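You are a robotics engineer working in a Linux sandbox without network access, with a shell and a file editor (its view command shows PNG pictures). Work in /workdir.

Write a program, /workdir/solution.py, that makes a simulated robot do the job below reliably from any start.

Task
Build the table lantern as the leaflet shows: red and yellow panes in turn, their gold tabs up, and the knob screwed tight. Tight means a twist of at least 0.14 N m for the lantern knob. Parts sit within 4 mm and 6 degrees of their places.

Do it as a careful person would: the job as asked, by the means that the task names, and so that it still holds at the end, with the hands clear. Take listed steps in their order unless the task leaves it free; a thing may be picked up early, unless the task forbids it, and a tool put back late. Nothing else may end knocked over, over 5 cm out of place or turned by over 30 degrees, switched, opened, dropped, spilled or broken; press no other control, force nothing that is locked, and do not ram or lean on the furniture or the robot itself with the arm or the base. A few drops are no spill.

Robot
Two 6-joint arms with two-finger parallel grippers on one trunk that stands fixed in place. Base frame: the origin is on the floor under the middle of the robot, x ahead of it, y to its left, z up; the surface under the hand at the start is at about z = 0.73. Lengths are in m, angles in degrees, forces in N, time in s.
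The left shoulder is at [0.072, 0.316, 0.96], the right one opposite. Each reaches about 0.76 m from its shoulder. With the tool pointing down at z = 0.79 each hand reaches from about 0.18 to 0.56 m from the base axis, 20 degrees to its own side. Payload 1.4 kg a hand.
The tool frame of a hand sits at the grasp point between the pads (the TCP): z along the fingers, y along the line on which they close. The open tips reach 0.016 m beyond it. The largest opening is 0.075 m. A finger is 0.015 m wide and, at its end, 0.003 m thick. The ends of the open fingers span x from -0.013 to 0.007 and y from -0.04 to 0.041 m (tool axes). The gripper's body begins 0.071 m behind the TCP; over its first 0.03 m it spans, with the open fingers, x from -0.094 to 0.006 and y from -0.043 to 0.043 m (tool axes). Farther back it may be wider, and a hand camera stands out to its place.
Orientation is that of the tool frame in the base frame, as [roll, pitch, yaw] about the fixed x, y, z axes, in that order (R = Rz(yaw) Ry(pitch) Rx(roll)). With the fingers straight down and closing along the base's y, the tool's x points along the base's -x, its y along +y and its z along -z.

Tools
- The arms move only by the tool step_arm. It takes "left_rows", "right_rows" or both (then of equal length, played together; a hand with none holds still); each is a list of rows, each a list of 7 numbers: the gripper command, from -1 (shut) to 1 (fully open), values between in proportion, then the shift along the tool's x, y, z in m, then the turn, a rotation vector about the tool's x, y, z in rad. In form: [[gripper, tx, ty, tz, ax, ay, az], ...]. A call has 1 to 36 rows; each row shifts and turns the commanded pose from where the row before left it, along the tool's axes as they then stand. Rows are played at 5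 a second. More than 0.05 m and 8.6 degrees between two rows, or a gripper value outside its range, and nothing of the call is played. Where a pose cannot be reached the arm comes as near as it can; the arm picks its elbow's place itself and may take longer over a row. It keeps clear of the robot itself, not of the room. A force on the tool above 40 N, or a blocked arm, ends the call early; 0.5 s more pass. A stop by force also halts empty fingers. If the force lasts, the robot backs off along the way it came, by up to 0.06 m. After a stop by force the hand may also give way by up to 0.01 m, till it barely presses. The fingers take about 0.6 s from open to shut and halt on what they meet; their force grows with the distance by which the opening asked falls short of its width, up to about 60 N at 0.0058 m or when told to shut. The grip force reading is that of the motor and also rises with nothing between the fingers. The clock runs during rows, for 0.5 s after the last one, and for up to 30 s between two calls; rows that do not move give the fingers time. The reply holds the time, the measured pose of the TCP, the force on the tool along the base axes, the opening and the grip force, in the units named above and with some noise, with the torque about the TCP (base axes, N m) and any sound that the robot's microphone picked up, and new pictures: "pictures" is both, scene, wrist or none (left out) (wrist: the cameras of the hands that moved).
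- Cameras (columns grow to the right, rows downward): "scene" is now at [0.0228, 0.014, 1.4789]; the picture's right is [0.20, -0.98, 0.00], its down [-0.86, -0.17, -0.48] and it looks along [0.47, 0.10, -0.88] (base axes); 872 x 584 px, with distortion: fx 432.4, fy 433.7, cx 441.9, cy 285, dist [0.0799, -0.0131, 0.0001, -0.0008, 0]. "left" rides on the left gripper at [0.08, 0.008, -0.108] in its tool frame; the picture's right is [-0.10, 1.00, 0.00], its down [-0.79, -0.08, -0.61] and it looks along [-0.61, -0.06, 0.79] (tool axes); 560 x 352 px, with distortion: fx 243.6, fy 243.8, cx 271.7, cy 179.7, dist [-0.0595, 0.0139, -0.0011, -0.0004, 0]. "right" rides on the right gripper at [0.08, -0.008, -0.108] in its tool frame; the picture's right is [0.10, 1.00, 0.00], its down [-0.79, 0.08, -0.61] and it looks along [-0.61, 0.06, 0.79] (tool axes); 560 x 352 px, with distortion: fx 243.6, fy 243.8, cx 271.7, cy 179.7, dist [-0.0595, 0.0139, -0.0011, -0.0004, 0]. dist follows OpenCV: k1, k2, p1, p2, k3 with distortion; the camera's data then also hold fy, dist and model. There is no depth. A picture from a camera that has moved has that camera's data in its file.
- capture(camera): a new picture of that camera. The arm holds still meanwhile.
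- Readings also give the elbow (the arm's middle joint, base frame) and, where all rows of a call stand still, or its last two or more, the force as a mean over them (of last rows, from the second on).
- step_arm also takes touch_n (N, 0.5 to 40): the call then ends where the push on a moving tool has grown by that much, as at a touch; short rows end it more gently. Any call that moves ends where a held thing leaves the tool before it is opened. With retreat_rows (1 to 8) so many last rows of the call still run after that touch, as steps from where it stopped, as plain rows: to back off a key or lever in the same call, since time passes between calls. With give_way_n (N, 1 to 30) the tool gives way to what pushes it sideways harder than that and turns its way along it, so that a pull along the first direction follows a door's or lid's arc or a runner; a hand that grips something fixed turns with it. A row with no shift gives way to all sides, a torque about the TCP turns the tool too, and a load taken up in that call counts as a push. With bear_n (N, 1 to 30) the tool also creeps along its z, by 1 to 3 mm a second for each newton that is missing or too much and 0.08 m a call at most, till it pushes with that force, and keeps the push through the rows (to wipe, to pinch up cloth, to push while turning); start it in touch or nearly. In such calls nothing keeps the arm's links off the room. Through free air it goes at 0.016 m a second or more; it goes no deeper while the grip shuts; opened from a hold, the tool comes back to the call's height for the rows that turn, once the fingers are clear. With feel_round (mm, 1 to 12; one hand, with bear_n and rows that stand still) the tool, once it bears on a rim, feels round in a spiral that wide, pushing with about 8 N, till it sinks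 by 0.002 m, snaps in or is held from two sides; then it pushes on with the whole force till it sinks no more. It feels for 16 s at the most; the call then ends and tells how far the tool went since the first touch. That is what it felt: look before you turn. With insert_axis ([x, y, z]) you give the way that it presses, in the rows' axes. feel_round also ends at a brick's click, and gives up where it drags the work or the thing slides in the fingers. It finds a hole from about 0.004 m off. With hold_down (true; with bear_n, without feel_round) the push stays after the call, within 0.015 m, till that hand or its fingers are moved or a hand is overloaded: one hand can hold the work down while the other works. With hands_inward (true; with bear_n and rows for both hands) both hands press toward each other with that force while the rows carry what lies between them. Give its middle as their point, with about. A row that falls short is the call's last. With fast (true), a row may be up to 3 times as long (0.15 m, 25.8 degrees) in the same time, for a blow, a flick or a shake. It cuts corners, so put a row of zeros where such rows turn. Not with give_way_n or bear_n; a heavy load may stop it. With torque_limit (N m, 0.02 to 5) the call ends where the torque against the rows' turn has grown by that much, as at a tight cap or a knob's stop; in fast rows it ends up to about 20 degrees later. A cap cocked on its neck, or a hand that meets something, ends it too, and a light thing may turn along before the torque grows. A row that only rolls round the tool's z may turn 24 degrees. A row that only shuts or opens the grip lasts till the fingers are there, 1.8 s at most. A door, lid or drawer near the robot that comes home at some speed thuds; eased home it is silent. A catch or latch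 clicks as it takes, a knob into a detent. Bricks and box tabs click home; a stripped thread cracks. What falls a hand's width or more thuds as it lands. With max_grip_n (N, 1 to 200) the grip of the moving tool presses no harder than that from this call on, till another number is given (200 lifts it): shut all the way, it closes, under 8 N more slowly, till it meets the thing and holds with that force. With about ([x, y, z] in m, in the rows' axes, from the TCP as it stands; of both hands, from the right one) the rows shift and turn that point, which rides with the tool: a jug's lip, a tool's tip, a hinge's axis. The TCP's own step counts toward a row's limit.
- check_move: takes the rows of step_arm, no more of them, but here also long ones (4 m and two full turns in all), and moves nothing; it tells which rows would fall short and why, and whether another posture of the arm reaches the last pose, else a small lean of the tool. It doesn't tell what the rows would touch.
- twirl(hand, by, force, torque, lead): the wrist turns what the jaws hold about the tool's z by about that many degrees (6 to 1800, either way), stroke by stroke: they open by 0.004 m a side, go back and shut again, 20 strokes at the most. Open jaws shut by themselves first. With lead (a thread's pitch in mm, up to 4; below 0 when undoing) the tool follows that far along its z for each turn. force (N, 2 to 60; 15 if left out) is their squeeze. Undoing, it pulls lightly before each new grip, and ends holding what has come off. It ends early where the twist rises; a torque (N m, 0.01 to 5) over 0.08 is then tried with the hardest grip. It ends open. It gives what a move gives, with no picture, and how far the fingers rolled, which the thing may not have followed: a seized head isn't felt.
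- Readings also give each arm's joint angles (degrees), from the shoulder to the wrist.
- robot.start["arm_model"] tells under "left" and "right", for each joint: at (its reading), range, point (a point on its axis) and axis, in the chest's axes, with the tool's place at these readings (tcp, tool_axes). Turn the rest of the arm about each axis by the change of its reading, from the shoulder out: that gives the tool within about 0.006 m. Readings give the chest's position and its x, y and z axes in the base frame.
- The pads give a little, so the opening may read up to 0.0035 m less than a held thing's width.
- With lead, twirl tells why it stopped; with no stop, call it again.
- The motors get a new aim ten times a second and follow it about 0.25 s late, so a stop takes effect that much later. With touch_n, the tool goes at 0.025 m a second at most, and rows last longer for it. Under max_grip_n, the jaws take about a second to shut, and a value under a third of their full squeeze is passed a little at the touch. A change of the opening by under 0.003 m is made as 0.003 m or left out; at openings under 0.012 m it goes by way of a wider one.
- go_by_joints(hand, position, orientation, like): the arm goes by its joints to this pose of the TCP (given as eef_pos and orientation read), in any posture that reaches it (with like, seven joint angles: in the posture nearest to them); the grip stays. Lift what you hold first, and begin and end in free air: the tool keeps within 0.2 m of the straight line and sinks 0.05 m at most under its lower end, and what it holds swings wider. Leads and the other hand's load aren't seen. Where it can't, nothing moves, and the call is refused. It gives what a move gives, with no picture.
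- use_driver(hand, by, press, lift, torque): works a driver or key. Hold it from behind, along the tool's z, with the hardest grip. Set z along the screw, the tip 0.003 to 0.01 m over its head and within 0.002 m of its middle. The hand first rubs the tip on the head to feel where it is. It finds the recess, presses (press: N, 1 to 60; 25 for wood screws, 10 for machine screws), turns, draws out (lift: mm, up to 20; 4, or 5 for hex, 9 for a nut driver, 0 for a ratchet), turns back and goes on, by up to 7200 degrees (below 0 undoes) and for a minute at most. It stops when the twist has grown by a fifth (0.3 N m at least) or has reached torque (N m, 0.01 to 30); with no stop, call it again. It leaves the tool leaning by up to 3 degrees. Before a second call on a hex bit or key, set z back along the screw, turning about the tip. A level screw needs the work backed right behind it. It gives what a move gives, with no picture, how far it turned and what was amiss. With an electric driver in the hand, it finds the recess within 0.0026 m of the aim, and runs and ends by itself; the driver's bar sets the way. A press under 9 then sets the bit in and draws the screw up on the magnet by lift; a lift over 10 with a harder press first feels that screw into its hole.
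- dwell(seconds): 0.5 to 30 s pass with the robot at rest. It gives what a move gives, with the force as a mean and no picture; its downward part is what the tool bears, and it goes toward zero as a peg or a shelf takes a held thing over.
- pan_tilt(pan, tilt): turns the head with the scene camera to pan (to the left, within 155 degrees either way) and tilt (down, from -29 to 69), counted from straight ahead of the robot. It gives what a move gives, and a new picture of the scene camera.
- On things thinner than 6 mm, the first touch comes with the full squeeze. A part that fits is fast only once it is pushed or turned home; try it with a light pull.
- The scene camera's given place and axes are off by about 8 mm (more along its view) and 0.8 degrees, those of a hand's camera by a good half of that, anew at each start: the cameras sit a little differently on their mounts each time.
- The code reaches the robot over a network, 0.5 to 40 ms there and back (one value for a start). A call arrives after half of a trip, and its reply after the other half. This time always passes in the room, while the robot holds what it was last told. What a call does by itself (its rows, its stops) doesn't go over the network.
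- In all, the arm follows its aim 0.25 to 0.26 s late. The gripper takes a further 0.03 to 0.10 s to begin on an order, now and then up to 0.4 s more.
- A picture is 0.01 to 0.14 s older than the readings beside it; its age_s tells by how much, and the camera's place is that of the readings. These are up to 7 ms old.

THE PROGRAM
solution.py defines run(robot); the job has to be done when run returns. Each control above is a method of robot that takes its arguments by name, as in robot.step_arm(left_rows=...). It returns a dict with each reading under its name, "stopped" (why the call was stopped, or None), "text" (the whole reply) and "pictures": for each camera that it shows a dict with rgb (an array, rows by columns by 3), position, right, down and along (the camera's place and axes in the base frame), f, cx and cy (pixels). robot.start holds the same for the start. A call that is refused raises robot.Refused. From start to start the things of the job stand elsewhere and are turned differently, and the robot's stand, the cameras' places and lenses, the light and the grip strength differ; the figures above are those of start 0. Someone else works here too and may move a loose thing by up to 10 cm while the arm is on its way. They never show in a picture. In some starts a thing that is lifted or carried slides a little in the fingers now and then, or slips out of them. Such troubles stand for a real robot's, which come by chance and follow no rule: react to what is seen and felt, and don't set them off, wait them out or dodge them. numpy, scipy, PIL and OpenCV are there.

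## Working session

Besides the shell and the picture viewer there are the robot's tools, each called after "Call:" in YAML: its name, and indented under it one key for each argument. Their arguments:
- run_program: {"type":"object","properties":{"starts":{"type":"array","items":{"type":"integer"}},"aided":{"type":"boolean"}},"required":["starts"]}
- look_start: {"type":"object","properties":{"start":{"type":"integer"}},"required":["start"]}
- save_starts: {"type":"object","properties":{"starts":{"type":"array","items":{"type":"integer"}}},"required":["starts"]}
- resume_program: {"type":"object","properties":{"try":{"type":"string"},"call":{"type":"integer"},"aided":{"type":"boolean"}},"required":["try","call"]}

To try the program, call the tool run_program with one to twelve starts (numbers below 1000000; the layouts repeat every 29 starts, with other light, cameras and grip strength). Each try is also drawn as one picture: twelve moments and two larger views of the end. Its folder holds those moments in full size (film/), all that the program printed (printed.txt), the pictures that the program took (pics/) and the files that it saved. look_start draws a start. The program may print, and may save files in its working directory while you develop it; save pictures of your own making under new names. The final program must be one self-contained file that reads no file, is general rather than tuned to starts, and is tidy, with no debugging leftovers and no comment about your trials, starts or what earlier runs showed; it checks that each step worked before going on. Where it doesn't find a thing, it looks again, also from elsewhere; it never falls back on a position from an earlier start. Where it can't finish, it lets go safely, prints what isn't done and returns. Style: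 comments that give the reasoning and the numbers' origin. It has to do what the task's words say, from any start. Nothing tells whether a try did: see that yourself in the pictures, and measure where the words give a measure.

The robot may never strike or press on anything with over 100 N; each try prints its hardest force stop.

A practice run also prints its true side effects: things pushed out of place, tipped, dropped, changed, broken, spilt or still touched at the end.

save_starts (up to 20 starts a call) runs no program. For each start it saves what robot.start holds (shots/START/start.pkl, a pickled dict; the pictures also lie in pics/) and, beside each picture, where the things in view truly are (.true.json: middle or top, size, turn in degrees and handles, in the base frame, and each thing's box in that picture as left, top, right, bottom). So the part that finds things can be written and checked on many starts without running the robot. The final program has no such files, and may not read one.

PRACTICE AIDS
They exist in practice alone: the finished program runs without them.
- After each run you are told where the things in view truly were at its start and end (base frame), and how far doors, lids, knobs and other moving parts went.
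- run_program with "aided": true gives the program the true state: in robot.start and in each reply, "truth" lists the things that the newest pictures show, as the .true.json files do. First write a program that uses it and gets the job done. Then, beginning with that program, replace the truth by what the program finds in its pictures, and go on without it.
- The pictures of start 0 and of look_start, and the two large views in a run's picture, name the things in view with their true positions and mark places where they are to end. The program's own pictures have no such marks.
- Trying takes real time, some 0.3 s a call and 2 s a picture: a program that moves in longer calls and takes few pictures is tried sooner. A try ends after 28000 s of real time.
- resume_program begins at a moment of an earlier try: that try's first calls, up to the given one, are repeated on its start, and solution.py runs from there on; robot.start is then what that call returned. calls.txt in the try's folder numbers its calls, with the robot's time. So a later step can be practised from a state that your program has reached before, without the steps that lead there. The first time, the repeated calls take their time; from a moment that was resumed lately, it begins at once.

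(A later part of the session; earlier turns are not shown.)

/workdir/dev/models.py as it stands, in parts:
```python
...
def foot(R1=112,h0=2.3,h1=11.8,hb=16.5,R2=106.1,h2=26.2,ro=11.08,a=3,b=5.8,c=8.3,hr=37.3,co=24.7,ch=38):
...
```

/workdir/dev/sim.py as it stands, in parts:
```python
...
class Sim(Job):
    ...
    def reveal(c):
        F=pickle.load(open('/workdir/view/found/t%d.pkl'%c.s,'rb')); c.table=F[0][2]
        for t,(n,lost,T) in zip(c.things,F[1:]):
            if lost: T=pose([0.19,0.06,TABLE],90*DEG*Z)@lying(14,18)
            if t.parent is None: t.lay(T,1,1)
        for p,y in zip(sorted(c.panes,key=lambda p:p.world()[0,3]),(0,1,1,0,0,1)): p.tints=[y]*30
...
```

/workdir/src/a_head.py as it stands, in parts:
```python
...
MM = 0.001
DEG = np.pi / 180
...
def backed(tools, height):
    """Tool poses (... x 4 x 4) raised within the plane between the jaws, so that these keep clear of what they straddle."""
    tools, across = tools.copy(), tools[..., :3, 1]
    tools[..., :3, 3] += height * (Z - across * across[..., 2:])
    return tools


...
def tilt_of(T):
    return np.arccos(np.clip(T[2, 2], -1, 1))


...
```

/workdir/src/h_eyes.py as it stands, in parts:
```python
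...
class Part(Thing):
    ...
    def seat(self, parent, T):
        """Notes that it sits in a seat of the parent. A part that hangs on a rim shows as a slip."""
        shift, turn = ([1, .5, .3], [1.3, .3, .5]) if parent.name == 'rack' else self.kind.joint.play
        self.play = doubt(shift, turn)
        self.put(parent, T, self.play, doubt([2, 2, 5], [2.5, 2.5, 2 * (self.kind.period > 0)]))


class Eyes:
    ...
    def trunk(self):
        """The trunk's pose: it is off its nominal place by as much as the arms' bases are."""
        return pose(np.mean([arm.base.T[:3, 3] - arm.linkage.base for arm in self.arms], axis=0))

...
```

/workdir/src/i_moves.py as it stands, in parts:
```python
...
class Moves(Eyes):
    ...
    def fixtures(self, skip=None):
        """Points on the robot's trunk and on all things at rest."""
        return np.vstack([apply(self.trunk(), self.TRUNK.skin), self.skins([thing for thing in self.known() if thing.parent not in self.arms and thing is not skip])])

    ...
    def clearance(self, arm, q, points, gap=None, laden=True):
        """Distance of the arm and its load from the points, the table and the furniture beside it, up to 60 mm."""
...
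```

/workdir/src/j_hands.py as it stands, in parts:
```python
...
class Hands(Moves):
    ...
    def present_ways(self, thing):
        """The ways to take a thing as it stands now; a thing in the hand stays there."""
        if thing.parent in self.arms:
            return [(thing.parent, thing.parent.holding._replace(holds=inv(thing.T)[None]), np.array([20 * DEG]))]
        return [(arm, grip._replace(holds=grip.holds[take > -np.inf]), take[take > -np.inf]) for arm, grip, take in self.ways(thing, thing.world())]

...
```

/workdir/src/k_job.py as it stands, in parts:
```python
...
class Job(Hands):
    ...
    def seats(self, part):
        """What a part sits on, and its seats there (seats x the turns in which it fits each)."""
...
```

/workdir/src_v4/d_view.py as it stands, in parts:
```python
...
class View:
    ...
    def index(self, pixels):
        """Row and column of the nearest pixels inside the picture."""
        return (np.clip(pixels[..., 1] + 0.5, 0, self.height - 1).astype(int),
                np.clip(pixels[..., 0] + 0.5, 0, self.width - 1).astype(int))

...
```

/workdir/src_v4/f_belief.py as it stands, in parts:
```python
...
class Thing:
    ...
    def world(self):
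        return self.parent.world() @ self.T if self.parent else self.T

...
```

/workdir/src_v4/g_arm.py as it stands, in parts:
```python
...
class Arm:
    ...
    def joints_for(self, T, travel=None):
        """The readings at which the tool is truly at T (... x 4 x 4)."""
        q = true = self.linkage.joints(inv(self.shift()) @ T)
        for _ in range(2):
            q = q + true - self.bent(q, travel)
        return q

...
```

```bash
cd /workdir; cat src/k_job.py
```

```text
# ---------------------------------------------------------------- the job

class Job(Hands):
    """The leaflet's steps: foot, candle, six posts, crown, six panes in turn, roof, knob."""

    BOSS = 86.5 * MM        # on the roof: where the knob comes home
    TURNING = Grip(grasps(mm(0, 0, 11.5), [0], [35]), 28 * MM, 38 * MM, 20, 35)
    SWINGS = np.arange(63, -64, -7) * DEG       # a stroke, clockwise from above: the thread is right-handed

    def __init__(self, robot):
        super().__init__(robot)
        self.stages = [[self.candle], self.posts, [self.crown], self.panes, [self.roof], [self.knob]]
        self.idle_twists = [0.1]        # N m: the wrist's friction, as read while the knob runs free
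        self.tight = False

    # ------------------------------------------------------------ seats

    def seats(self, part):
        """What a part sits on, and its seats there (seats x the turns in which it fits each)."""
        base, places, count = {
            'candle': (self.foot, [pose(FLOOR * Z)], 24),
            'post': (self.foot, raised(np.array(SOCKETS), FLOOR), 24),
            'crown': (self.foot, [pose((FLOOR + POST - PEG) * Z)], 6),
            'pane': (self.crown, raised(np.array(SLOTS), PEG - POST), 2),
            'roof': (self.crown, [pose(4 * MM * Z)], 6),
            'knob': (self.roof, [pose(92 * MM * Z)], 24)}[part.name]
        return base, np.array(places)[:, None] @ spins(count)

    def seat_of(self, part):
        """Which seat a part is seen to sit in, well within the task's 4 mm and 6 degrees, or None."""
        base, seats = self.seats(part)
        for index, turns in enumerate(seats if part.parent is base and not part.lost else []):
            for seat in turns:
                step = step_between(seat, part.T)
                if np.linalg.norm(step[:3]) < 3 * MM and np.linalg.norm(step[3:5 + bool(part.kind.period)]) < 4.5 * DEG:
                    return index
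        return None

    def yellow_panes(self):
        """Green over red is about 0.25 on a red pane and 0.75 on a yellow one, and there are three of each."""
        for slant in (45, -45, 0, 60, -60, 20):
            votes = {pane: np.clip((np.array(pane.tints) - 0.52) / 0.1, -1, 1).sum() / (len(pane.tints) + 10) for pane in self.panes}
            ranked = sorted(votes, key=votes.get)
            if votes[ranked[3]] - votes[ranked[2]] > 0.5:
                return ranked[3:]
            # In the rack, only a slanting view gets past the neighbours.
            pane = min(ranked[2:4], key=lambda pane: len(pane.tints))
            self.peer(pane.middle(), (55 - abs(slant) / 3) * DEG, yaw_of(pane.world()) + slant * DEG)
        raise Trouble('the panes do not show as three red and three yellow')

    def pane_orders(self, loose, free, crowns):
        """The orders of the free slots that give the loose panes their colours in turn, and the ease of each move (orders x panes x crowns)."""
        yellow, done = self.yellow_panes(), [(pane, pane.fitted - 1) for pane in self.panes if pane.fitted]
        orders = [order for order in itertools.permutations(free)
                  if len({(pane in yellow) ^ k % 2 for pane, k in [*zip(loose, order), *done]}) == 1]
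        if not orders:
            raise Trouble('the colours of the panes are not in turn')
        goals, eases = crowns[:, None, None] @ self.seats(loose[0])[1][:, :1], []
        for pane in loose:
            ways = []
            for (arm, grip, take), turn in itertools.product(self.present_ways(pane), spins(2)):
                # Leaning outward by over 42 degrees, the hand would have its camera down among the panes opposite.
                holds = turn @ grip.holds
                ways.append((arm, grip._replace(holds=holds), take - 30 * DEG * (holds[:, 1, 2] > np.sin(42 * DEG))))
            eases.append(self.prospect(ways, goals, self.heights(pane)[::2]))
        return orders, np.maximum(eases, -1)[np.arange(len(loose)), :, np.array(orders)]

    def choices(self, parts):
        """(part, seat) pairs still to do, the best first.

        The hand's camera hangs low behind the fingers, so it takes the nearest parts first and fills the farthest seats first.
        """
        base, seats = self.seats(parts[0])
        loose = [part for part in parts if not part.fitted]
        arm = min(self.arms, key=lambda arm: np.linalg.norm(arm.linkage.base - loose[0].world()[:3, 3]))
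        loose.sort(key=lambda part: (part.parent not in self.arms, part.parent is not base,
                                     np.linalg.norm(part.world()[:2, 3] - arm.linkage.base[:2])))
        free = sorted(set(range(len(seats))) - {part.fitted - 1 for part in parts},
                      key=lambda k: -np.linalg.norm((base.world() @ seats[k, 0])[:2, 3] - arm.linkage.base[:2]))
        pairs = [(part, k) for k in free for part in loose]
        if parts is self.panes:
            orders, eases = self.pane_orders(loose, free, base.world()[None])
            ranked = sorted(zip(orders, eases[:, :, 0]), key=lambda entry: sorted(entry[1]), reverse=True)
            pairs = list(dict.fromkeys(pair for order, _ in ranked for pair in zip(loose, order)))
        # A part in the hand, or one that hangs on the lantern, comes before all others.
        urgent = loose[0].parent in self.arms or loose[0].parent is base
        return [(part, k) for part, k in pairs if part is loose[0] or not urgent]

    # ------------------------------------------------------------ the steps

    def get_ready(self):
        """Finds everything with the head, then lets each hand's camera learn where its arm truly is."""
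        self.survey(self.find_table(), self.head)
        self.seek(self.foot)
        for arm, thing in [(self.left, self.rack), (self.right, self.crown)]:
            for target in [self.foot, thing] if thing in self.known() else [self.foot]:
                if self.watch(arm, target.world()[:3, 3] + 0.05 * Z, 55 * DEG):
                    self.survey(self.picture(arm.camera), arm.camera)
            self.park(arm)
        for thing in self.things:
            if thing is not self.leaflet:
                self.seek(thing)

    def convenience(self, feet):
        """For each pose of the foot, the ease of the hardest thing to be done on it."""
        places = {self.foot: feet}
        eases = []
        for parts in self.stages:
            base, seats = self.seats(parts[0])
            goals = places[base][:, None, None] @ seats
            places[parts[0]] = goals[:, 0, 0]
            if parts[0] is self.knob:
                eases.append(np.max([self.stroke(arm, goals[:, 0, 0, :3, 3])[1] for arm in self.arms], axis=0))
                continue
            if parts is self.panes:
                eases.append(self.pane_orders(parts, range(6), places[base])[1].min(axis=1).max(axis=0))
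                continue
            ways = [(arm, grip, take.max(axis=0)) for arm, grip, take in self.ways(parts[0], np.array([part.world() for part in parts]))]
            if not parts[0].kind.period:        # round parts: one turn in the seat stands for all, with any heading of the hand
                goals = goals[:, :, :1]
                ways = [(arm, grip, take.max()) for arm, grip, take in ways]
            eases.append(self.prospect(ways, goals, self.heights(parts[0])[::2]).min(axis=1))
        return np.maximum(eases, -10 * DEG).min(axis=0)

    def place_foot(self):
        """Where the lantern would stand out of easy reach, its foot is first set nearer, by as little as will do."""
        foot = self.foot
        self.seek(foot)
        now = -np.inf if foot.parent else self.convenience(foot.world()[None])[0]
        if now > 3 * DEG:
            return
        goals = self.free_poses(foot, EYE, 15 * MM, yaw_of(foot.world()) + np.arange(-24, 25, 12) * DEG)
        shifts = np.linalg.norm(goals[:, :2, 3] - foot.world()[:2, 3], axis=1)
        goals, shifts = goals[shifts < 0.18], shifts[shifts < 0.18]
        worth = np.minimum(self.convenience(goals), 8 * DEG)
        plan = self.choose(foot, goals, (0, 25 * MM), np.where(worth > now + 1.5 * DEG, 10 * (worth - 0.3 * shifts), -np.inf))
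        if plan:
            self.fetch(foot, plan, goals[plan.goal], (0, 25 * MM))
            self.put_down(foot, goals[plan.goal])

    def shunt(self, part, goals=None):
        """Lays a part on the table, where given so that it can next be brought to one of the goals."""
        options = []
        for rest in part.kind.rests:
            upright = tilt_of(rest) < 1 * DEG
            turns = np.arange(0, part.kind.period or 1 if upright else 360, 20) * DEG
            poses = self.free_poses(part, rest, 40 * MM, turns)
            worth = -0.5 * np.linalg.norm(poses[:, :2, 3] - part.world()[:2, 3], axis=1)
            if goals is not None and len(poses):
                worth += 2 * np.maximum(self.prospect(self.ways(part, poses), goals, self.heights(part)), -30 * DEG)
            options.append((poses, worth))
        poses, worth = map(np.concatenate, zip(*options))
        plan = self.choose(part, poses, (0, 25 * MM), worth)
        if not plan:
            raise Trouble('no hand can handle the %s where it is' % part.name)
        self.fetch(part, plan, poses[plan.goal], (0, 25 * MM))
        self.put_down(part, poses[plan.goal])

    def add_one(self, parts):
        """Fits one more of these parts."""
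        if self.survey(self.picture(self.head), self.head):
            self.take_stock()
        base, seats = self.seats(parts[0])
        for thing in [base] + parts:
            self.seek(thing)
        if self.count_in(parts):
            return
        for _ in range(3):
            for part in parts:
                if tilt_of(part.world()) > 45 * DEG and not part.parent:
                    # Which end of a lying part is which shows only from near.
                    picture = self.peer(part.middle())
                    if picture and not self.find(*picture, part):
                        raise Trouble('the %s does not show from near' % part.name, part)
            choices = self.choices(parts)
            for part, k in choices:
                goals = base.world() @ seats[k]
                plan = self.choose(part, goals, self.heights(part))
                if plan:
                    self.fetch(part, plan, goals[plan.goal], self.heights(part))
                    self.insert(part, base, seats[k, plan.goal])
                    if not self.count_in([part]):
                        raise Trouble('the %s does not sit right' % part.name)
                    return
            part, k = choices[0]
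            self.shunt(part, base.world() @ seats[k])
        raise Trouble('the %s cannot be brought within reach of its seat' % part.name)

    def count_in(self, parts):
        """Ticks off those that are newly seen in their seats; True if there are any."""
        newly = [part for part in parts if not part.fitted and self.seat_of(part) is not None]
        for part in newly:
            part.fitted = 1 + self.seat_of(part)
            part.slip = doubt([2, 2, 0], [0, 0, 2])     # the lantern's top sways on its posts
        if self.roof in newly:
            # From here on only the stud matters, and the whole roof's outline would place it a millimetre off.
            self.roof.shape = roof_shape(whole=False)
            self.belief.loosen(self.roof.block, doubt([1, 1, 0.5], 0))
        return bool(newly)

    # ------------------------------------------------------------ screwing the knob down

    def stroke(self, arm, centres):
        """For a knob at these places: the heading in the middle of a stroke, and the ease of that stroke."""
        out = np.arctan2(centres[:, 1] - arm.linkage.base[1], centres[:, 0] - arm.linkage.base[0])
        stops = [(0, swing) for swing in self.SWINGS[::3]] + [(KINDS['knob'].rise, 0)]
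        knobs = np.array([[pose(centre + height * Z, (middle + swing) * Z) for height, swing in stops] for centre, middle in zip(centres, out)])
        return out, self.ease(arm, self.TURNING, knobs, [0]).min(axis=(1, 2))

    def screw(self):
        """Turns the knob stroke by stroke. The hand cannot point straight down this high, so it leans and swings round."""
        knob, hold = self.knob, self.TURNING.holds[0]
        arm = max(self.arms, key=lambda arm: self.stroke(arm, knob.world()[None, :3, 3])[1][0])
        middle, = self.stroke(arm, knob.world()[None, :3, 3])[0]
        at, lead = len(self.SWINGS) // 2, np.zeros(3)

        def tools(shift=0 * Z):
            return np.array([pose(knob.world()[:3, 3] + shift, (middle + swing) * Z) @ hold for swing in self.SWINGS])

        self.park(self.other(arm))
        self.open_jaws(arm, 50 * MM)
        self.travel(arm, tools(knob.kind.rise * Z)[at])
        self.confirm([arm.camera, self.head], [self.roof, knob])
        self.line(arm, tools()[at], 5 * MM)
        for _ in range(40):
            # The swing back ends off by much the same each time.
            self.trace(arm, tools(lead)[at::-1])
            lead -= 0.6 * (arm.world() @ inv(hold) - knob.world())[:3, 3]
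            self.belief.loosen(knob.block, doubt([.1, .1, .4], 0))
            self.confirm([arm.camera], [self.roof, knob])
            self.settle(arm, tools()[0], PAD[None, :3, 3], 1.5 * MM)
            # Until the thread has taken, the hand bears down a little.
            proud = knob.T[2, 3] - self.BOSS
            at = self.turn(arm, tools(-1 * MM * (proud > 4.3 * MM) * Z), proud < 1.2 * MM)
            self.relax(arm)
            self.open_jaws(arm, self.TURNING.opening)
            if self.tight:
                self.trace(arm, tools()[np.linspace(at, len(self.SWINGS) // 2, 10).round().astype(int)])
                self.line(arm, raised(arm.world(), knob.kind.rise), 5 * MM)
                return
        raise Trouble('the knob does not come tight')

    def turn(self, arm, path, firm):
        """Grips the knob and leads the hand along the path until the knob is tight; returns how far it got.

        A light grip lets the knob centre itself, but at 0.0075 N m for each newton it would slip before
        the knob is tight. So near the end the grip is firm, and the twist is felt every few degrees.
        """
        self.shut_jaws(arm, 45 if firm else self.TURNING.squeeze)
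        if abs(arm.gap + 1.2 * MM - self.TURNING.width) > 3 * MM:
            raise Trouble('the fingers did not close on the knob')
        at, strain = 0, 0.0
        while at < len(path) - 1 and not self.tight:
            stretch = path[at:at + (3 if firm else 10)]
            self.trace(arm, stretch)
            at += len(stretch) - 1
            before, strain = strain, arm.twist - np.median(self.idle_twists)
            self.tight = firm and (strain > 0.27 or min(before, strain) > 0.17)
            if not firm:
                self.idle_twists.append(arm.twist)
                if strain > 0.08:
                    firm = True
                    self.shut_jaws(arm, 45)
        return at

    # ------------------------------------------------------------ when something goes wrong

    def seek(self, thing):
        """Looks for a lost thing with the hands' cameras all over the table, beginning where it was last."""
        places = self.grid(0.2, 0.1)
        for place in sorted(places[places[:, 0] < 0.75], key=lambda place: np.linalg.norm(place - thing.world()[:3, 3])):
            if thing in self.known():
                return
            self.peer(place)
        if thing not in self.known():
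            raise Trouble('the %s is nowhere to be seen' % thing.name)

    def withdraw(self):
        """Brings both arms to rest from wherever a step has left them."""
        for arm in self.arms:
            self.sync(arm)
            if arm.grip == -1 and not self.held(arm):
                self.open_jaws(arm, min(arm.gap + 12 * MM, JAW_SPAN))
            self.back_off(arm)
        for arm in sorted(self.arms, key=lambda arm: abs(arm.world()[1, 3])):
            self.park(arm)

    def take_stock(self, suspect=None):
        """Clears the head's view and looks everything over; what is not where it was counts as lost until it is found."""
        self.withdraw()
        view = self.picture(self.head)
        missing = self.survey(view, self.head)
        if suspect and suspect.parent in self.arms:
            self.belief.loosen(suspect.block, 4 * suspect.slip)
        elif suspect and not suspect.astray():
            # What carries it may have been shifted, and a rack looks much the same one bay off.
            place, root = suspect.middle(), suspect.root()
            if root is not suspect:
                self.find(view, self.head, root)
            if not suspect.fitted and np.linalg.norm(suspect.middle() - place) < 8 * MM:
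                suspect.mirages = suspect.mirages + [place]
                missing.append(suspect)
        for thing in missing:
            thing.lose()
        self.survey(view, self.head)

    def attempt(self, step, *arguments):
        """Does a step, taking stock and trying again up to four times."""
        suspect = None
        for tries in range(5):
            try:
                if tries:
                    self.take_stock(suspect)
                return step(*arguments)
            except (Trouble, self.robot.Refused) as trouble:
                print('Trouble:', trouble)
                suspect = getattr(trouble, 'suspect', None)
        raise Trouble('a step failed five times')

    def build(self):
        for arm in self.arms:
            self.see_fingers(arm, View(self.robot.start['pictures'][arm.side]))
        self.attempt(self.withdraw)
        self.attempt(self.get_ready)
        self.attempt(self.place_foot)
        for parts in self.stages:
            while not all(part.fitted for part in parts):
                self.attempt(self.add_one, parts)
        self.attempt(self.screw)

    def finish(self):
        """Lays down whatever is still in a hand, and parks."""
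        for arm in self.arms:
            if self.held(arm):
                self.shunt(self.held(arm))
        self.withdraw()

    def undone(self):
        names = [part.name for parts in self.stages for part in parts if not part.fitted]
        return ['fit %d x %s' % (names.count(name), name) for name in dict.fromkeys(names)] + ['screw the knob tight'] * (not self.tight)


def run(robot):
    job = Job(robot)
    for task in (job.build, lambda: job.attempt(job.finish)):
        try:
            task()
        except Trouble as trouble:
            print('Giving up:', trouble)
    print('Not done: ' + ', '.join(job.undone()) if job.undone() else 'The lantern is built and its knob is tight.')
```

```bash
cd /workdir; cat dev/sim.py; echo ------; cat dev/bl.py; echo ------; cat dev/last.py; echo -----; cat dev/kg.py
```

```text
# kinematic dry run of the job's planning with perfect eyes
import sys; sys.path.insert(0,'/workdir/dev')
from lib import *
import traceback
V=int(os.environ.get('V',0))
if os.environ.get('HOOKS'):
    os.makedirs('/tmp/hk',exist_ok=True); os.chdir('/tmp/hk'); exec(open('/workdir/dev/hooks.py').read()); checkpoint=lambda job:0
class Bot:
    class Refused(Exception): pass
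    def __init__(s,start):
        s.start=start; s.T={k:read_pose(start,k) for k in('left','right')}; s.gap={k:0.075 for k in s.T}; s.t=0; s.n=0; s.pics=0; s.twist=0.1; s.worst=(1,'')
    def reply(s):
        r={'stopped':None,'text':''}; s.n+=1
        for k,T in s.T.items():
            r[k+'_eef_pos']=T[:3,3]; r[k+'_orientation']=Rotation.from_matrix(T[:3,:3]).as_euler('xyz',degrees=True); r[k+'_finger_gap']=s.gap[k]; r[k+'_wrist_torque']=[0,0,s.twist]; r[k+'_contact_force']=[0,0,0]
        return r
    def go_by_joints(s,**k): return s.reply()
    def step_arm(s,**kw):
        for k in s.T:
            for row in kw.get(k+'_rows',[]):
                assert np.linalg.norm(row[1:4])<=0.05 and np.linalg.norm(row[4:])<=8.6*DEG
                s.T[k]=nudge(s.T[k],np.array(row[1:])); s.t+=0.2
                if row[0]>-1: s.gap[k]=(row[0]+1)/2*0.075
                elif 'max_grip_n' in kw: s.gap[k]=s.width-0.0012
        s.t+=0.5
        return s.reply()
Arm.sag=lambda s,q:np.zeros(6)
class Sim(Job):
    def __init__(c,s):
        b=Bot(shot(s))
        if os.environ.get('HOOKS'): REC[0]=Rec(b); REC[0].log.append(('',{},b.reply()))
        super().__init__(b); c.s=s; c.notes=[]; c.strokes=0
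        for a in c.arms: a.lead*=0; a.errors*=0
    def reveal(c):
        F=pickle.load(open('/workdir/view/found/t%d.pkl'%c.s,'rb')); c.table=F[0][2]
        for t,(n,lost,T) in zip(c.things,F[1:]):
            if lost: T=pose([0.19,0.06,TABLE],90*DEG*Z)@lying(14,18)
            if t.parent is None: t.lay(T,1,1)
        for p,y in zip(sorted(c.panes,key=lambda p:p.world()[0,3]),(0,1,1,0,0,1)): p.tints=[y]*30
    def find_table(c): c.reveal()
    def adapt(c,*a): pass
    def see_fingers(c,*a): pass
    def picture(c,cam): c.robot.pics+=1
    def survey(c,*a): return []
    def find(c,*a): return True
    def locate(c,v,t): return True
    def take(c,t,plan):
        c.robot.width=plan.grip.width; T=t.world()@plan.hold
        c.say('take',t.name,plan.arm.side,'w%.0f'%(plan.grip.width/MM),'tilt %.0f'%(180-tilt_of(T)/DEG),'room %.0f'%(plan.arm.linkage.room(plan.arm.joints_for(T))/DEG),'clear %.1f'%(c.clearance(plan.arm,plan.arm.joints_for(T),c.fixtures(t),plan.grip.opening)/MM))
        super().take(t,plan)
    def say(c,*a):
        if V: print('   %4.0fs cpu %3.0f'%(c.robot.t,time.process_time()-c.t0),*a,flush=True)
    def insert(c,t,base,seat):
        a=t.parent; q=a.joints_for(raised(base.world()@seat,t.kind.joint.rest)@inv(t.T)); room=min(a.linkage.room(a.joints_for(raised(base.world()@seat,h)@inv(t.T))) for h in c.heights(t))
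        cl=c.clearance(a,q,c.fixtures(),a.holding.opening,False)/MM
        c.say('  insert room %.0f clear %.1f'%(room/DEG,cl))
        c.notes.append('%s%s%.0f/%.0f'%(t.name[:2],a.side[0].upper(),180-tilt_of(a.world(q))/DEG,room/DEG)+('!%.1f'%cl if cl<2 else ''))
        super().insert(t,base,seat)
    def put_down(c,t,goal):
        c.notes.append('[%s->%s]'%(t.name,(goal[:2,3]/MM).round().astype(int))); c.say('  put down',goal[:3,3]); super().put_down(t,goal)
    def watch(c,arm,*a,**k):
        q=arm.q; r=super().watch(arm,*a,**k)
        if not r: c.notes.append('(blind)')
        if not r or np.abs(arm.q-q).max()>0.01: c.say('  watch',arm.side,r,(arm.q/DEG).round(),'d %.2f'%np.linalg.norm(arm.camera.world()[:3,3]-a[0]))
        return r
    def convenience(c,feet):
        r=super().convenience(feet)
        if len(feet)==1: c.notes.append('foot%s conv %.1f'%((feet[0,:2,3]/MM).round().astype(int),r[0]/DEG))
        else: c.notes.append('best %.1f of %d'%(r.max()/DEG,len(r)))
        return r
    def shut_jaws(c,arm,sq):
        if c.knob.fitted:
            c.robot.width=0.028; c.strokes+=1
            if c.strokes==1: c.notes.append('screw%s %.0f'%(arm.side[0].upper(),c.stroke(arm,c.knob.world()[None,:3,3])[1][0]/DEG))
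            if c.strokes>1: c.robot.twist=0.5
        super().shut_jaws(arm,sq)
if __name__=='__main__':
  for s in map(int,sys.argv[1:]):
    c=Sim(s); c.t0=time.process_time()
    try: c.build(); c.finish()
    except Trouble as e: c.notes.append('GAVE UP %s %s'%(e,c.undone()))
    print(s,'sim %.0f cpu %.0f calls %d pics %d'%(c.robot.t,time.process_time()-c.t0,c.robot.n,c.robot.pics),' '.join(c.notes),flush=True)
------
from sim import *
class B(Sim):
    def add_one(c,parts):
        if parts[0].name in('roof','knob'): return super().add_one(parts)
        for t in parts:
            b,s=c.seats(t); t.seat(b,s[parts.index(t),0])
        c.count_in(parts)
    def screw(c): c.tight=True
    def watch(c,arm,target,dip,across=None,busy=(),wanted=()):
        r=super().watch(arm,target,dip,across,busy,wanted)
        if len(busy) and r:
            s=target-arm.camera.world()[:3,3]; c.notes.append('{d%.2f dip%.0f x%.0f}'%(np.linalg.norm(s),np.arcsin(-unit(s)[2])/DEG,np.arcsin(abs(np.sin(np.arctan2(s[1],s[0])-across)))/DEG))
        if not r and os.environ.get('WHY'):
            o=[]
            pts=np.vstack([c.obstacles(arm)]+[apply(T,s.skin) for s,T in busy])
            for f,dn,d in itertools.product(AROUND,range(-10,70,10),np.arange(.18,.7,.05)):
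                sight=np.cos(dn*DEG)*heading(f*DEG)-np.sin(dn*DEG)*Z; T=grasp(target-d*sight,f*DEG,(72-dn)*DEG)@pose(-arm.mount[:3,3]); q=arm.joints_for(T)
                if arm.linkage.room(q)>3*DEG: o.append((round(c.clearance(arm,q,pts,JAW_SPAN)/MM),f,dn,round(d,2)))
            print(arm.side,target,len(o),sorted(o,reverse=True)[:12])
        return r
for s in map(int,sys.argv[1:]):
    c=B(s); c.t0=0
    try: c.build()
    except Trouble as e: c.notes.append(str(e))
    print(s,*c.notes,flush=True)
------
# why is there no plan for what is left?
from sim import *
s=int(sys.argv[1]); c=Sim(s); c.t0=0
def shunt(part,goals=None):
    print(part.name,(part.world()[:3,3]/MM).round()); pts=c.fixtures(part)
    for arm,grip,take in c.present_ways(part):
        put=c.ease(arm,grip,goals,c.heights(part)) if len(take) else []
        rows=[]
        for i,h in enumerate(grip.holds):
            T=part.world()@h; g=put[:,i].argmax()
            cl=[c.clearance(arm,arm.joints_for(raised(T,z)),pts,grip.opening,False)/MM for z in(0,.035,.07)]
            cp=[c.clearance(arm,arm.joints_for(raised(goals[g]@h,z)),pts,grip.opening,False)/MM for z in c.heights(part)] if np.isfinite(put[g,i]) else [np.nan]
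            rows.append((min(cl),'   %s w%.0f z%.0f head %.0f pitch %.0f take %.0f put %.0f clear %s put %s'%(arm.side,grip.width/MM,h[2,3]/MM,np.arctan2(T[1,2],T[0,2])/DEG,180-tilt_of(T)/DEG,take[i]/DEG,put[g,i]/DEG,np.round(cl,1),np.round(cp,1))))
        for r in sorted(rows,reverse=True)[:6]: print(r[1])
    sys.exit()
c.shunt=shunt; c.build()
-----
from sim import *
c=Sim(6); c.reveal(); k=c.knob; pts=c.fixtures(k); print(k.world()[:3,3],c.trunk()[:3,3])
for roll in (13,25,30,35,40):
  for sg in (1,-1):
    for dz,op in((3.5,38),(5,34)):
        g=Grip(pose(turn=sg*roll*DEG*Z)@side_grasps(mm(dz,0,11)),.028,op*MM,30,0)
        rows=[]
        for arm in c.arms:
            for h in g.holds:
                T=k.world()@h; room=min(arm.linkage.room(arm.joints_for(raised(T,z))) for z in(0,.07))
                if room>2*DEG:
                    q=arm.joints_for(T); B=arm.bodies(q,g.opening)
                    tr=min(s.distance(apply(inv(P),pts)).min() for s,P in B); tab=apply(B[0][1],B[0][0].corners)[:,2].min()-TABLE
                    rows.append((round(tr/MM,1),round(tab/MM,1),arm.side,round(180-tilt_of(h)/DEG),round(room/DEG)))
        print(sg*roll,dz,op,sorted(rows,reverse=True)[:3])
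```

```bash
cd /workdir; cat dev/hooks.py; echo ------; cat dev/full.py dev/events.py dev/few.py; echo -----; cat dev/lg.sh dev/st.py
```

```text
# ======== development hooks (never part of the final program)
import pickle, time, os, sys, traceback
np.set_printoptions(precision=2,suppress=True,linewidth=170)
class Rec:
    def __init__(s,robot): s._r=robot; s.start=robot.start; s.Refused=robot.Refused; s.log=[('start',{},robot.start)]; s.n=0; s.t=0; s.truth={}
    def __getattr__(s,name):
        if name.startswith('_'): raise AttributeError(name)
        def call(**kw):
            s.n+=1
            try: r=getattr(s._r,name)(**kw)
            except s.Refused as e: say('REFUSED',name,str(e)[:300]); raise
            s.t=r.get('time_s',s.t)
            s.log.append((name,kw,{**r,'_n':s.n,'pictures':{c:{k:v for k,v in p.items() if k!='rgb'} for c,p in (r.get('pictures') or {}).items()}}))
            if r.get('pictures'): s.truth[s.n]=r.get('truth',[])
            if r.get('stopped'): say('   STOPPED',name,r['stopped'])
            if 'sound' in r['text']: say('   SOUND',[l for l in r['text'].split('\n') if 'sound' in l])
            return r
        return call
REC=[None]; LOGF=[None]; DEPTH=[0]; CPS=[]
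def say(*a):
    if LOGF[0] is None: LOGF[0]=open('dev.txt','w')
    print('[%d %.0fs]'%((REC[0].n,REC[0].t) if REC[0] else (0,0)),*a,file=LOGF[0],flush=True)
def mmv(v): return (np.asarray(v)/MM).round(1)
def show(T): return '%s yaw %.1f tilt %.1f'%(mmv(T[:3,3]),yaw_of(T)/DEG,tilt_of(T)/DEG)
def label(job,t): return t.name+(str(job.things.index(t)%6) if t.name in('pane','post') else '')
def brief(job,a):
    if isinstance(a,Part): return label(job,a)
    if isinstance(a,Arm): return a.side
    if isinstance(a,Thing): return a.name
    if isinstance(a,Plan): return 'plan(%s w%.0f)'%(a.arm.side,a.grip.width/MM)
    if isinstance(a,np.ndarray): return show(a) if a.shape==(4,4) else str(mmv(a)) if a.shape==(3,) else '.'
    if isinstance(a,list): return '['+' '.join(brief(job,x) for x in a[:7] if isinstance(x,Thing))+']'
    if isinstance(a,float): return '%.4g'%a
    return str(a)[:20] if isinstance(a,(int,bool,np.bool_,type(None))) else '.'
def traced(name,after=None):
    f=getattr(Job,name)
    def g(job,*a,**k):
        say('  '*DEPTH[0]+'>',name,*[brief(job,x) for x in a]); DEPTH[0]+=1
        try: r=f(job,*a,**k)
        except Trouble as e:
            if not getattr(e,'said',0): say('TROUBLE in',name,e); e.said=1
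            raise
        finally: DEPTH[0]-=1
        if after: say('  '*DEPTH[0]+'<',name,after(job,r,*a))
        return r
    setattr(Job,name,g)
def _rel(job,r,thing,base,seat): return '%s rel %s'%(r,(step_between(base.world()@seat,thing.world())/spread(1,1)).round(1))
for _n in 'get_ready place_foot shunt add_one screw withdraw take_stock finish take let_go put_down park peer'.split(): traced(_n)
traced('insert',_rel); traced('sink',_rel)
traced('watch',lambda job,r,arm,target,*a:'%s q %s d %.2f'%(r,(arm.q/DEG).round(),np.linalg.norm(arm.camera.world()[:3,3]-target)))
traced('find',lambda job,r,v,c,t:'%s %s'%(r,show(t.world())))
traced('turn',lambda job,r,arm,*a:'at %d proud %.1f gap %.1f twist %.2f idle %.2f tight %s'%(r,(job.knob.T[2,3]-job.BOSS)/MM,arm.gap/MM,arm.twist,np.median(job.idle_twists),job.tight))
def _settle(job,arm,T,points,*tol,f=Job.settle):
    n=REC[0].n; a=mmv((apply(T,points)-apply(arm.world(),points)).mean(axis=0)); f(job,arm,T,points,*tol); m=apply(T,points)-apply(arm.world(),points)
    say('  '*DEPTH[0]+'settle',a,'->',mmv(m.mean(axis=0)),'max %.1f'%(np.abs(m[:,:2]).max()/MM),'in',REC[0].n-n)
Job.settle=_settle
def _shut(job,arm,sq,f=Job.shut_jaws): f(job,arm,sq); say('  '*DEPTH[0]+'shut',sq,'gap %.1f'%(arm.gap/MM))
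Job.shut_jaws=_shut
def _line(job,arm,T,*a,f=Job.line,**k):
    f(job,arm,T,*a,**k); r=REC[0].log[-1][2]
    say('  '*DEPTH[0]+'line to',mmv(T[:3,3]),'miss',(gap_between(T,arm.world())/spread(1,1)).round(1),'F',np.round(r[arm.side+'_contact_force']),'w %.1f gap %.1f'%(arm.weight,arm.gap/MM))
Job.line=_line
def _pic(job,camera,f=Job.picture):
    v=f(job,camera); v.n=REC[0].n; return v
Job.picture=_pic
OBS=[]; MID=dict(post=70.5,pane=76.5,crown=6,foot=20,candle=47,roof=49.5)
def _match(job,view,camera,things,share,*a,f=Job.match,**k):
    T0,J=job.forecast(camera,things[0]); sd=np.sqrt(np.diag(J@job.belief.cover@J.T)); fit=f(job,view,camera,things,share,*a,**k)
    n=getattr(view,'n',REC[0].n)
    if fit.length:
        OBS.append(dict(n=n,cam=camera.name,names=[label(job,t) for t in things],rel=[inv(things[0].world())@t.world() for t in things],T0=T0,T=fit.pose(),share=fit.share,length=fit.length,sd=sd,camT=camera.world(),finding='guess' in k))
        if len(things)>1 and 'guess' not in k: say('       orient',camera.name,'share %.2f len %d'%(fit.share,fit.length),(fit.step/spread(1,1)).round(1))
    return fit
Job.match=_match
def _locate(job,views,thing,f=Job.locate):
    k=len(OBS); before=thing.world(); r=f(job,views,thing); obs=OBS[k:]; err=''
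    if obs:
        ts=[t for c,v in views for t in REC[0].truth.get(getattr(v,'n',REC[0].n),[]) if thing.name in t['name']]
        if ts and thing.name in MID:
            m=apply(thing.world(),mm(0,0,MID[thing.name])); t=min(ts,key=lambda t:np.linalg.norm(t['centre']-m)); err='| est-true %s'%mmv(m-t['centre'])
        say('       see',label(job,thing),r,' '.join('%s#%d %.2f/%d'%(o['cam'][0],o['n'],o['share'],o['length']) for o in obs),'d',(gap_between(before,thing.world())/spread(1,1)).round(1),err)
    return r
Job.locate=_locate
_SHARED={id(v):('kind',k) for k,v in KINDS.items()}; _SHARED.update({id(v.shape):('shape',k) for k,v in KINDS.items()})
class _P(pickle.Pickler):
    def persistent_id(s,o):
        if isinstance(o,Rec): return 'robot'
        if isinstance(o,type) and globals().get(o.__name__) is o: return 'class:'+o.__name__
        if id(o) in _SHARED: return '%s:%s'%_SHARED[id(o)]
def dump():
    pickle.dump(REC[0].log,open('log.pkl','wb')); pickle.dump(OBS,open('obs.pkl','wb')); pickle.dump(dict(CPS),open('cps.pkl','wb'))
def checkpoint(job):
    import io,zlib
    f=io.BytesIO(); _P(f).dump(job); CPS.append((REC[0].n,zlib.compress(f.getvalue()))); say('CHECKPOINT',REC[0].n,'cpu %.0f'%time.process_time())
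def restore(run,n):
    import io,zlib
    class U(pickle.Unpickler):
        def persistent_load(s,p):
            if p=='robot': return REC[0]
            k,v=p.split(':'); return globals()[v] if k=='class' else KINDS[v] if k=='kind' else KINDS[v].shape
    job=U(io.BytesIO(zlib.decompress(pickle.load(open('/workdir/runs/%s/cps.pkl'%run,'rb'))[n]))).load()
    if REC[0]: REC[0].n=n
    return job
def _attempt(job,*a,f=Job.attempt): checkpoint(job); return f(job,*a)
Job.attempt=_attempt
def harness(body):
    def run(robot):
        REC[0]=Rec(robot); LOGF[0]=None; OBS.clear(); CPS.clear(); DEPTH[0]=0; t=time.time(); c=time.process_time()
        try: body(REC[0])
        except Exception: say(traceback.format_exc()); print(traceback.format_exc()[-600:])
        finally:
            say('END real %.0f s, cpu %.0f s'%(time.time()-t,time.process_time()-c)); dump()
    return run
------
run=harness(run)

# ---- perception events, for offline replay (dev/rp.py)
EV=[]; EVD=[0]; JOB=[None]
def _ix(t): return JOB[0].things.index(t)
def recorded(cls,name,enc,nest=True):
    f=getattr(cls,name)
    def g(self,*a,**k):
        if isinstance(self,Job): JOB[0]=self
        if EVD[0]==0 and JOB[0] is not None: EV.append((name,REC[0].n,*enc(self,*a,**k)))
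        EVD[0]+=nest
        try: return f(self,*a,**k)
        finally: EVD[0]-=nest
    setattr(cls,name,g)
def _vn(v): return getattr(v,'n',REC[0].n)
recorded(Job,'note',lambda s,arm,reply,path=():(arm.side,list(path)))
recorded(Job,'look',lambda s,cams,things:([c.name for c in cams],[_ix(t) for t in things]))
recorded(Job,'picture',lambda s,c:(c.name,))
recorded(Job,'survey',lambda s,v,c:(_vn(v),c.name))
recorded(Job,'find',lambda s,v,c,t:(_vn(v),c.name,_ix(t)))
recorded(Job,'locate',lambda s,views,t:([(c.name,_vn(v)) for c,v in views],_ix(t)))
recorded(Job,'find_table',lambda s:())
recorded(Job,'see_fingers',lambda s,arm,v:(arm.side,))
recorded(Job,'count_in',lambda s,parts:([_ix(t) for t in parts],))
recorded(Job,'sink',lambda s,t,base,seat:(_ix(t),_ix(base),seat),False)
recorded(Part,'seat',lambda s,parent,T:(_ix(s),_ix(parent),T))
recorded(Part,'lay',lambda s,T,a,b:(_ix(s),T,a,b))
recorded(Part,'lose',lambda s:(_ix(s),))
recorded(Belief,'loosen',lambda s,block,cover:(block,cover))
def _gi(t,grip): return [g.width for g in list(t.kind.grips)+list(t.kind.side_grips) if True].index(grip.width) if tilt_of(t.world())<1 else len(t.kind.grips)
if hasattr(Job,'grasped'): recorded(Job,'grasped',lambda s,t,plan:(_ix(t),plan.arm.side,_gi(t,plan.grip),plan.hold))
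else:
    def _take(job,t,plan,f=Job.take): job._plan=plan; f(job,t,plan)
    Job.take=_take
    recorded(Thing,'pass_to',lambda t,*a:(_ix(t),JOB[0]._plan.arm.side,_gi(t,JOB[0]._plan.grip),JOB[0]._plan.hold))
def dump(f=dump): f(); pickle.dump(EV,open('ev.pkl','wb')); EV.clear(); JOB[0]=None
def _recover(job,*a,f=Job.take_stock):
    job.nrec=getattr(job,'nrec',0)+1
    if job.nrec>4: raise RuntimeError('too many troubles')
    f(job,*a)
Job.take_stock=_recover
-----
#!/bin/sh
# lg.sh RUN from to [pattern of 'see' lines to keep]
awk -v a=$2 -v b=$3 -v p="${4:-NOTHING}" '{n=substr($1,2)+0} n>=a && n<=b && ($3!="see" || $4 ~ p)' /workdir/runs/$1/dev.txt | sed -E 's/ +/ /g; s/\[ /[/g; s/ \]/]/g; s/-0\.([] ])/0\1/g; s/([0-9])\.([] ])/\1\2/g' | cut -c1-${W:-200}
# per insertion: tries, settle calls, time
import sys,re,glob
for run in sorted(sum((glob.glob('/workdir/runs/%s*'%a) for a in sys.argv[1:]),[])):
    out=[]; cur=None
    for l in open(run+'/dev.txt'):
        m=re.match(r'\[(\d+) (\d+)s\]\s+(.*)',l)
        if not m: continue
        n,t,b=int(m[1]),int(m[2]),m[3]
        if b.startswith('> take '): w=b.split()[-1].strip('w)'); side=b.split('(')[1][0].upper()
        if b.startswith('> insert'): cur=[b.split()[2][:2]+side+(w if b.split()[2][:2]=='pa' else '')+'@%d'%n,'',0]; out.append(cur)
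        if cur and b.startswith('< sink'): cur[1]+='+' if 'True' in b else '-'
        if cur and b.startswith('settle'): cur[2]+=int(b.split()[-1])
        if b.startswith('< insert'): cur=None
        if b.startswith('TROUBLE'): out.append(['<%d %s>'%(n,b[11:]),'',0]); cur=None
        if b.startswith('> shunt') or b.startswith('> put_down') or b.startswith('> screw'): out.append(['[%s@%d]'%(b[2:].split(' [')[0],n),'',0])
        if b.startswith('< turn'): out.append(['t%s/%s'%(b.split()[5],b.split()[9]),'',0])
        if b.startswith('END'): out.append([b+' sim %d'%t,'',0])
    print(run.split('/')[-1],' '.join(a+b+(str(c) if c else '') for a,b,c in out))
```

```bash
cd /workdir; export OMP_NUM_THREADS=1 OPENBLAS_NUM_THREADS=1; cat > dev/k6.py <<'E'
from sim import *
c=Sim(6); c.reveal(); k=c.knob; pts=c.fixtures(k); print(k.world()[:3,3],c.trunk()[:3,3], k.world()[:3,2])
for arm,grip,take in c.present_ways(k):
    rows=[]
    for h,t in zip(grip.holds,take):
        T=k.world()@h
        cl=[c.clearance(arm,arm.joints_for(backed(T,z)),pts,grip.opening,False)/MM for z in(0,.035,.07)]
        rows.append((round(min(cl),1),np.round(cl,1).tolist(),round(t/DEG),round(180-tilt_of(T)/DEG),round(np.arctan2(T[1,2],T[0,2])/DEG)))
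    print(arm.side,grip.opening,len(rows),sorted(rows,reverse=True)[:5])
E
python3 dev/k6.py; python3 dev/bl.py 6
```

```text
[0.1896 0.0391 0.744 ] [0.005 0.    0.   ] [-0.0872  0.9962  0.    ]
left 0.05 10 [(np.float64(-15.7), [-14.0, -15.7, -5.2], 13, 0, -32), (np.float64(-17.3), [-16.6, -17.3, -6.9], 16, 25, -85), (np.float64(-17.4), [-17.1, -17.4, -9.4], 15, 30, -85), (np.float64(-17.4), [-17.4, -16.7, -7.6], 17, 15, -85), (np.float64(-17.4), [-17.4, -17.2, -7.2], 16, 10, -85)]
left 0.038 40 [(np.float64(1.6), [1.6, 10.6, 21.4], 12, 25, -175), (np.float64(1.1), [1.1, 11.1, 20.5], 12, 25, -163), (np.float64(0.7), [0.7, 10.9, 21.0], 12, 27, -152), (np.float64(0.4), [0.4, 10.4, 20.6], 11, 29, -143), (np.float64(0.1), [0.1, 9.6, 20.3], 11, 32, -134)]
right 0.05 5 [(np.float64(-20.0), [-20.0, -15.7, -7.3], 13, 0, 32), (np.float64(-20.3), [-20.3, -17.5, -7.2], 14, 5, -85), (np.float64(-21.6), [-21.6, -17.1, -7.5], 15, 10, -85), (np.float64(-23.2), [-23.2, -17.0, -9.1], 15, 15, -85), (np.float64(-24.1), [-24.1, -17.0, -15.8], 9, 20, -85)]
right 0.038 18 [(np.float64(0.4), [0.4, 9.3, 21.8], 10, 25, -175), (np.float64(-3.3), [-3.3, 6.2, 18.8], 2, 25, -163), (np.float64(-15.3), [-15.3, -8.9, 5.6], 14, 13, -175), (np.float64(-16.5), [-16.5, -10.5, 2.6], 13, 14, -154), (np.float64(-17.2), [-17.2, -14.3, -2.8], 0, 20, -125)]
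Trouble: no hand can handle the knob where it is
Trouble: no hand can handle the knob where it is
Trouble: no hand can handle the knob where it is
Trouble: no hand can handle the knob where it is
Trouble: no hand can handle the knob where it is
6 foot[354 145] conv 13.0 (blind) (blind) roR40/18 (blind) a step failed five times
```

```bash
cd /workdir; export OMP_NUM_THREADS=1 OPENBLAS_NUM_THREADS=1; cat > dev/k6.py <<'E'
from sim import *
c=Sim(int(sys.argv[1])); c.reveal(); k=c.knob
for parts in c.stages[:-1]:
    for t in parts:
        b,s=c.seats(t); t.seat(b,s[parts.index(t),0])
pts=c.fixtures(k); print(k.world()[:3,3],c.foot.world()[:3,3], k.world()[:3,2])
for arm,grip,take in c.present_ways(k):
    rows=[]
    for h,t in zip(grip.holds,take):
        T=k.world()@h
        cl=[c.clearance(arm,arm.joints_for(backed(T,z)),pts,grip.opening,False)/MM for z in(0,.035,.07)]
        rows.append((float(round(min(cl),1)),np.round(cl,1).tolist(),round(t/DEG),round(180-tilt_of(T)/DEG),round(np.arctan2(T[1,2],T[0,2])/DEG)))
    print(arm.side,grip.opening,len(rows),sorted(rows,reverse=True)[:5])
E
python3 dev/k6.py 6; ls shots/6 shots/6/pics
```

```text
[0.1896 0.0391 0.744 ] [0.3544 0.1445 0.73  ] [-0.0872  0.9962  0.    ]
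left 0.05 10 [(-15.7, [-14.0, -15.7, -5.2], 13, 0, -32), (-17.3, [-16.6, -17.3, -6.9], 16, 25, -85), (-17.4, [-17.1, -17.4, -9.4], 15, 30, -85), (-17.4, [-17.4, -16.7, -7.6], 17, 15, -85), (-17.4, [-17.4, -17.2, -7.2], 16, 10, -85)]
left 0.038 40 [(-9.0, [-9.0, -2.9, 9.7], 15, 13, -175), (-9.6, [-9.6, -3.8, 6.6], 15, 14, -154), (-10.5, [-10.5, -4.4, 6.4], 14, 16, -137), (-11.1, [-11.1, -4.7, 4.9], 14, 20, -125), (-11.7, [-11.7, -5.3, 0.3], 13, 24, -117)]
right 0.05 5 [(-20.0, [-20.0, -15.7, -7.3], 13, 0, 32), (-20.3, [-20.3, -17.5, -7.2], 14, 5, -85), (-21.6, [-21.6, -17.1, -7.5], 15, 10, -85), (-23.2, [-23.2, -17.0, -9.1], 15, 15, -85), (-24.1, [-24.1, -17.0, -15.8], 9, 20, -85)]
right 0.038 18 [(-16.5, [-16.5, -14.2, -4.5], 13, 14, -154), (-17.2, [-17.2, -15.5, -4.5], 0, 20, -125), (-18.7, [-17.3, -18.7, -4.5], 9, 16, -137), (-19.0, [-19.0, -9.6, -4.5], 14, 13, -175), (-22.9, [-22.9, -17.4, -7.9], 15, 13, 5)]
shots/6:
pics
start.pkl

shots/6/pics:
000_left.json
000_left.png
000_left.true.json
000_right.json
000_right.png
000_right.true.json
000_scene.json
000_scene.png
000_scene.true.json
```

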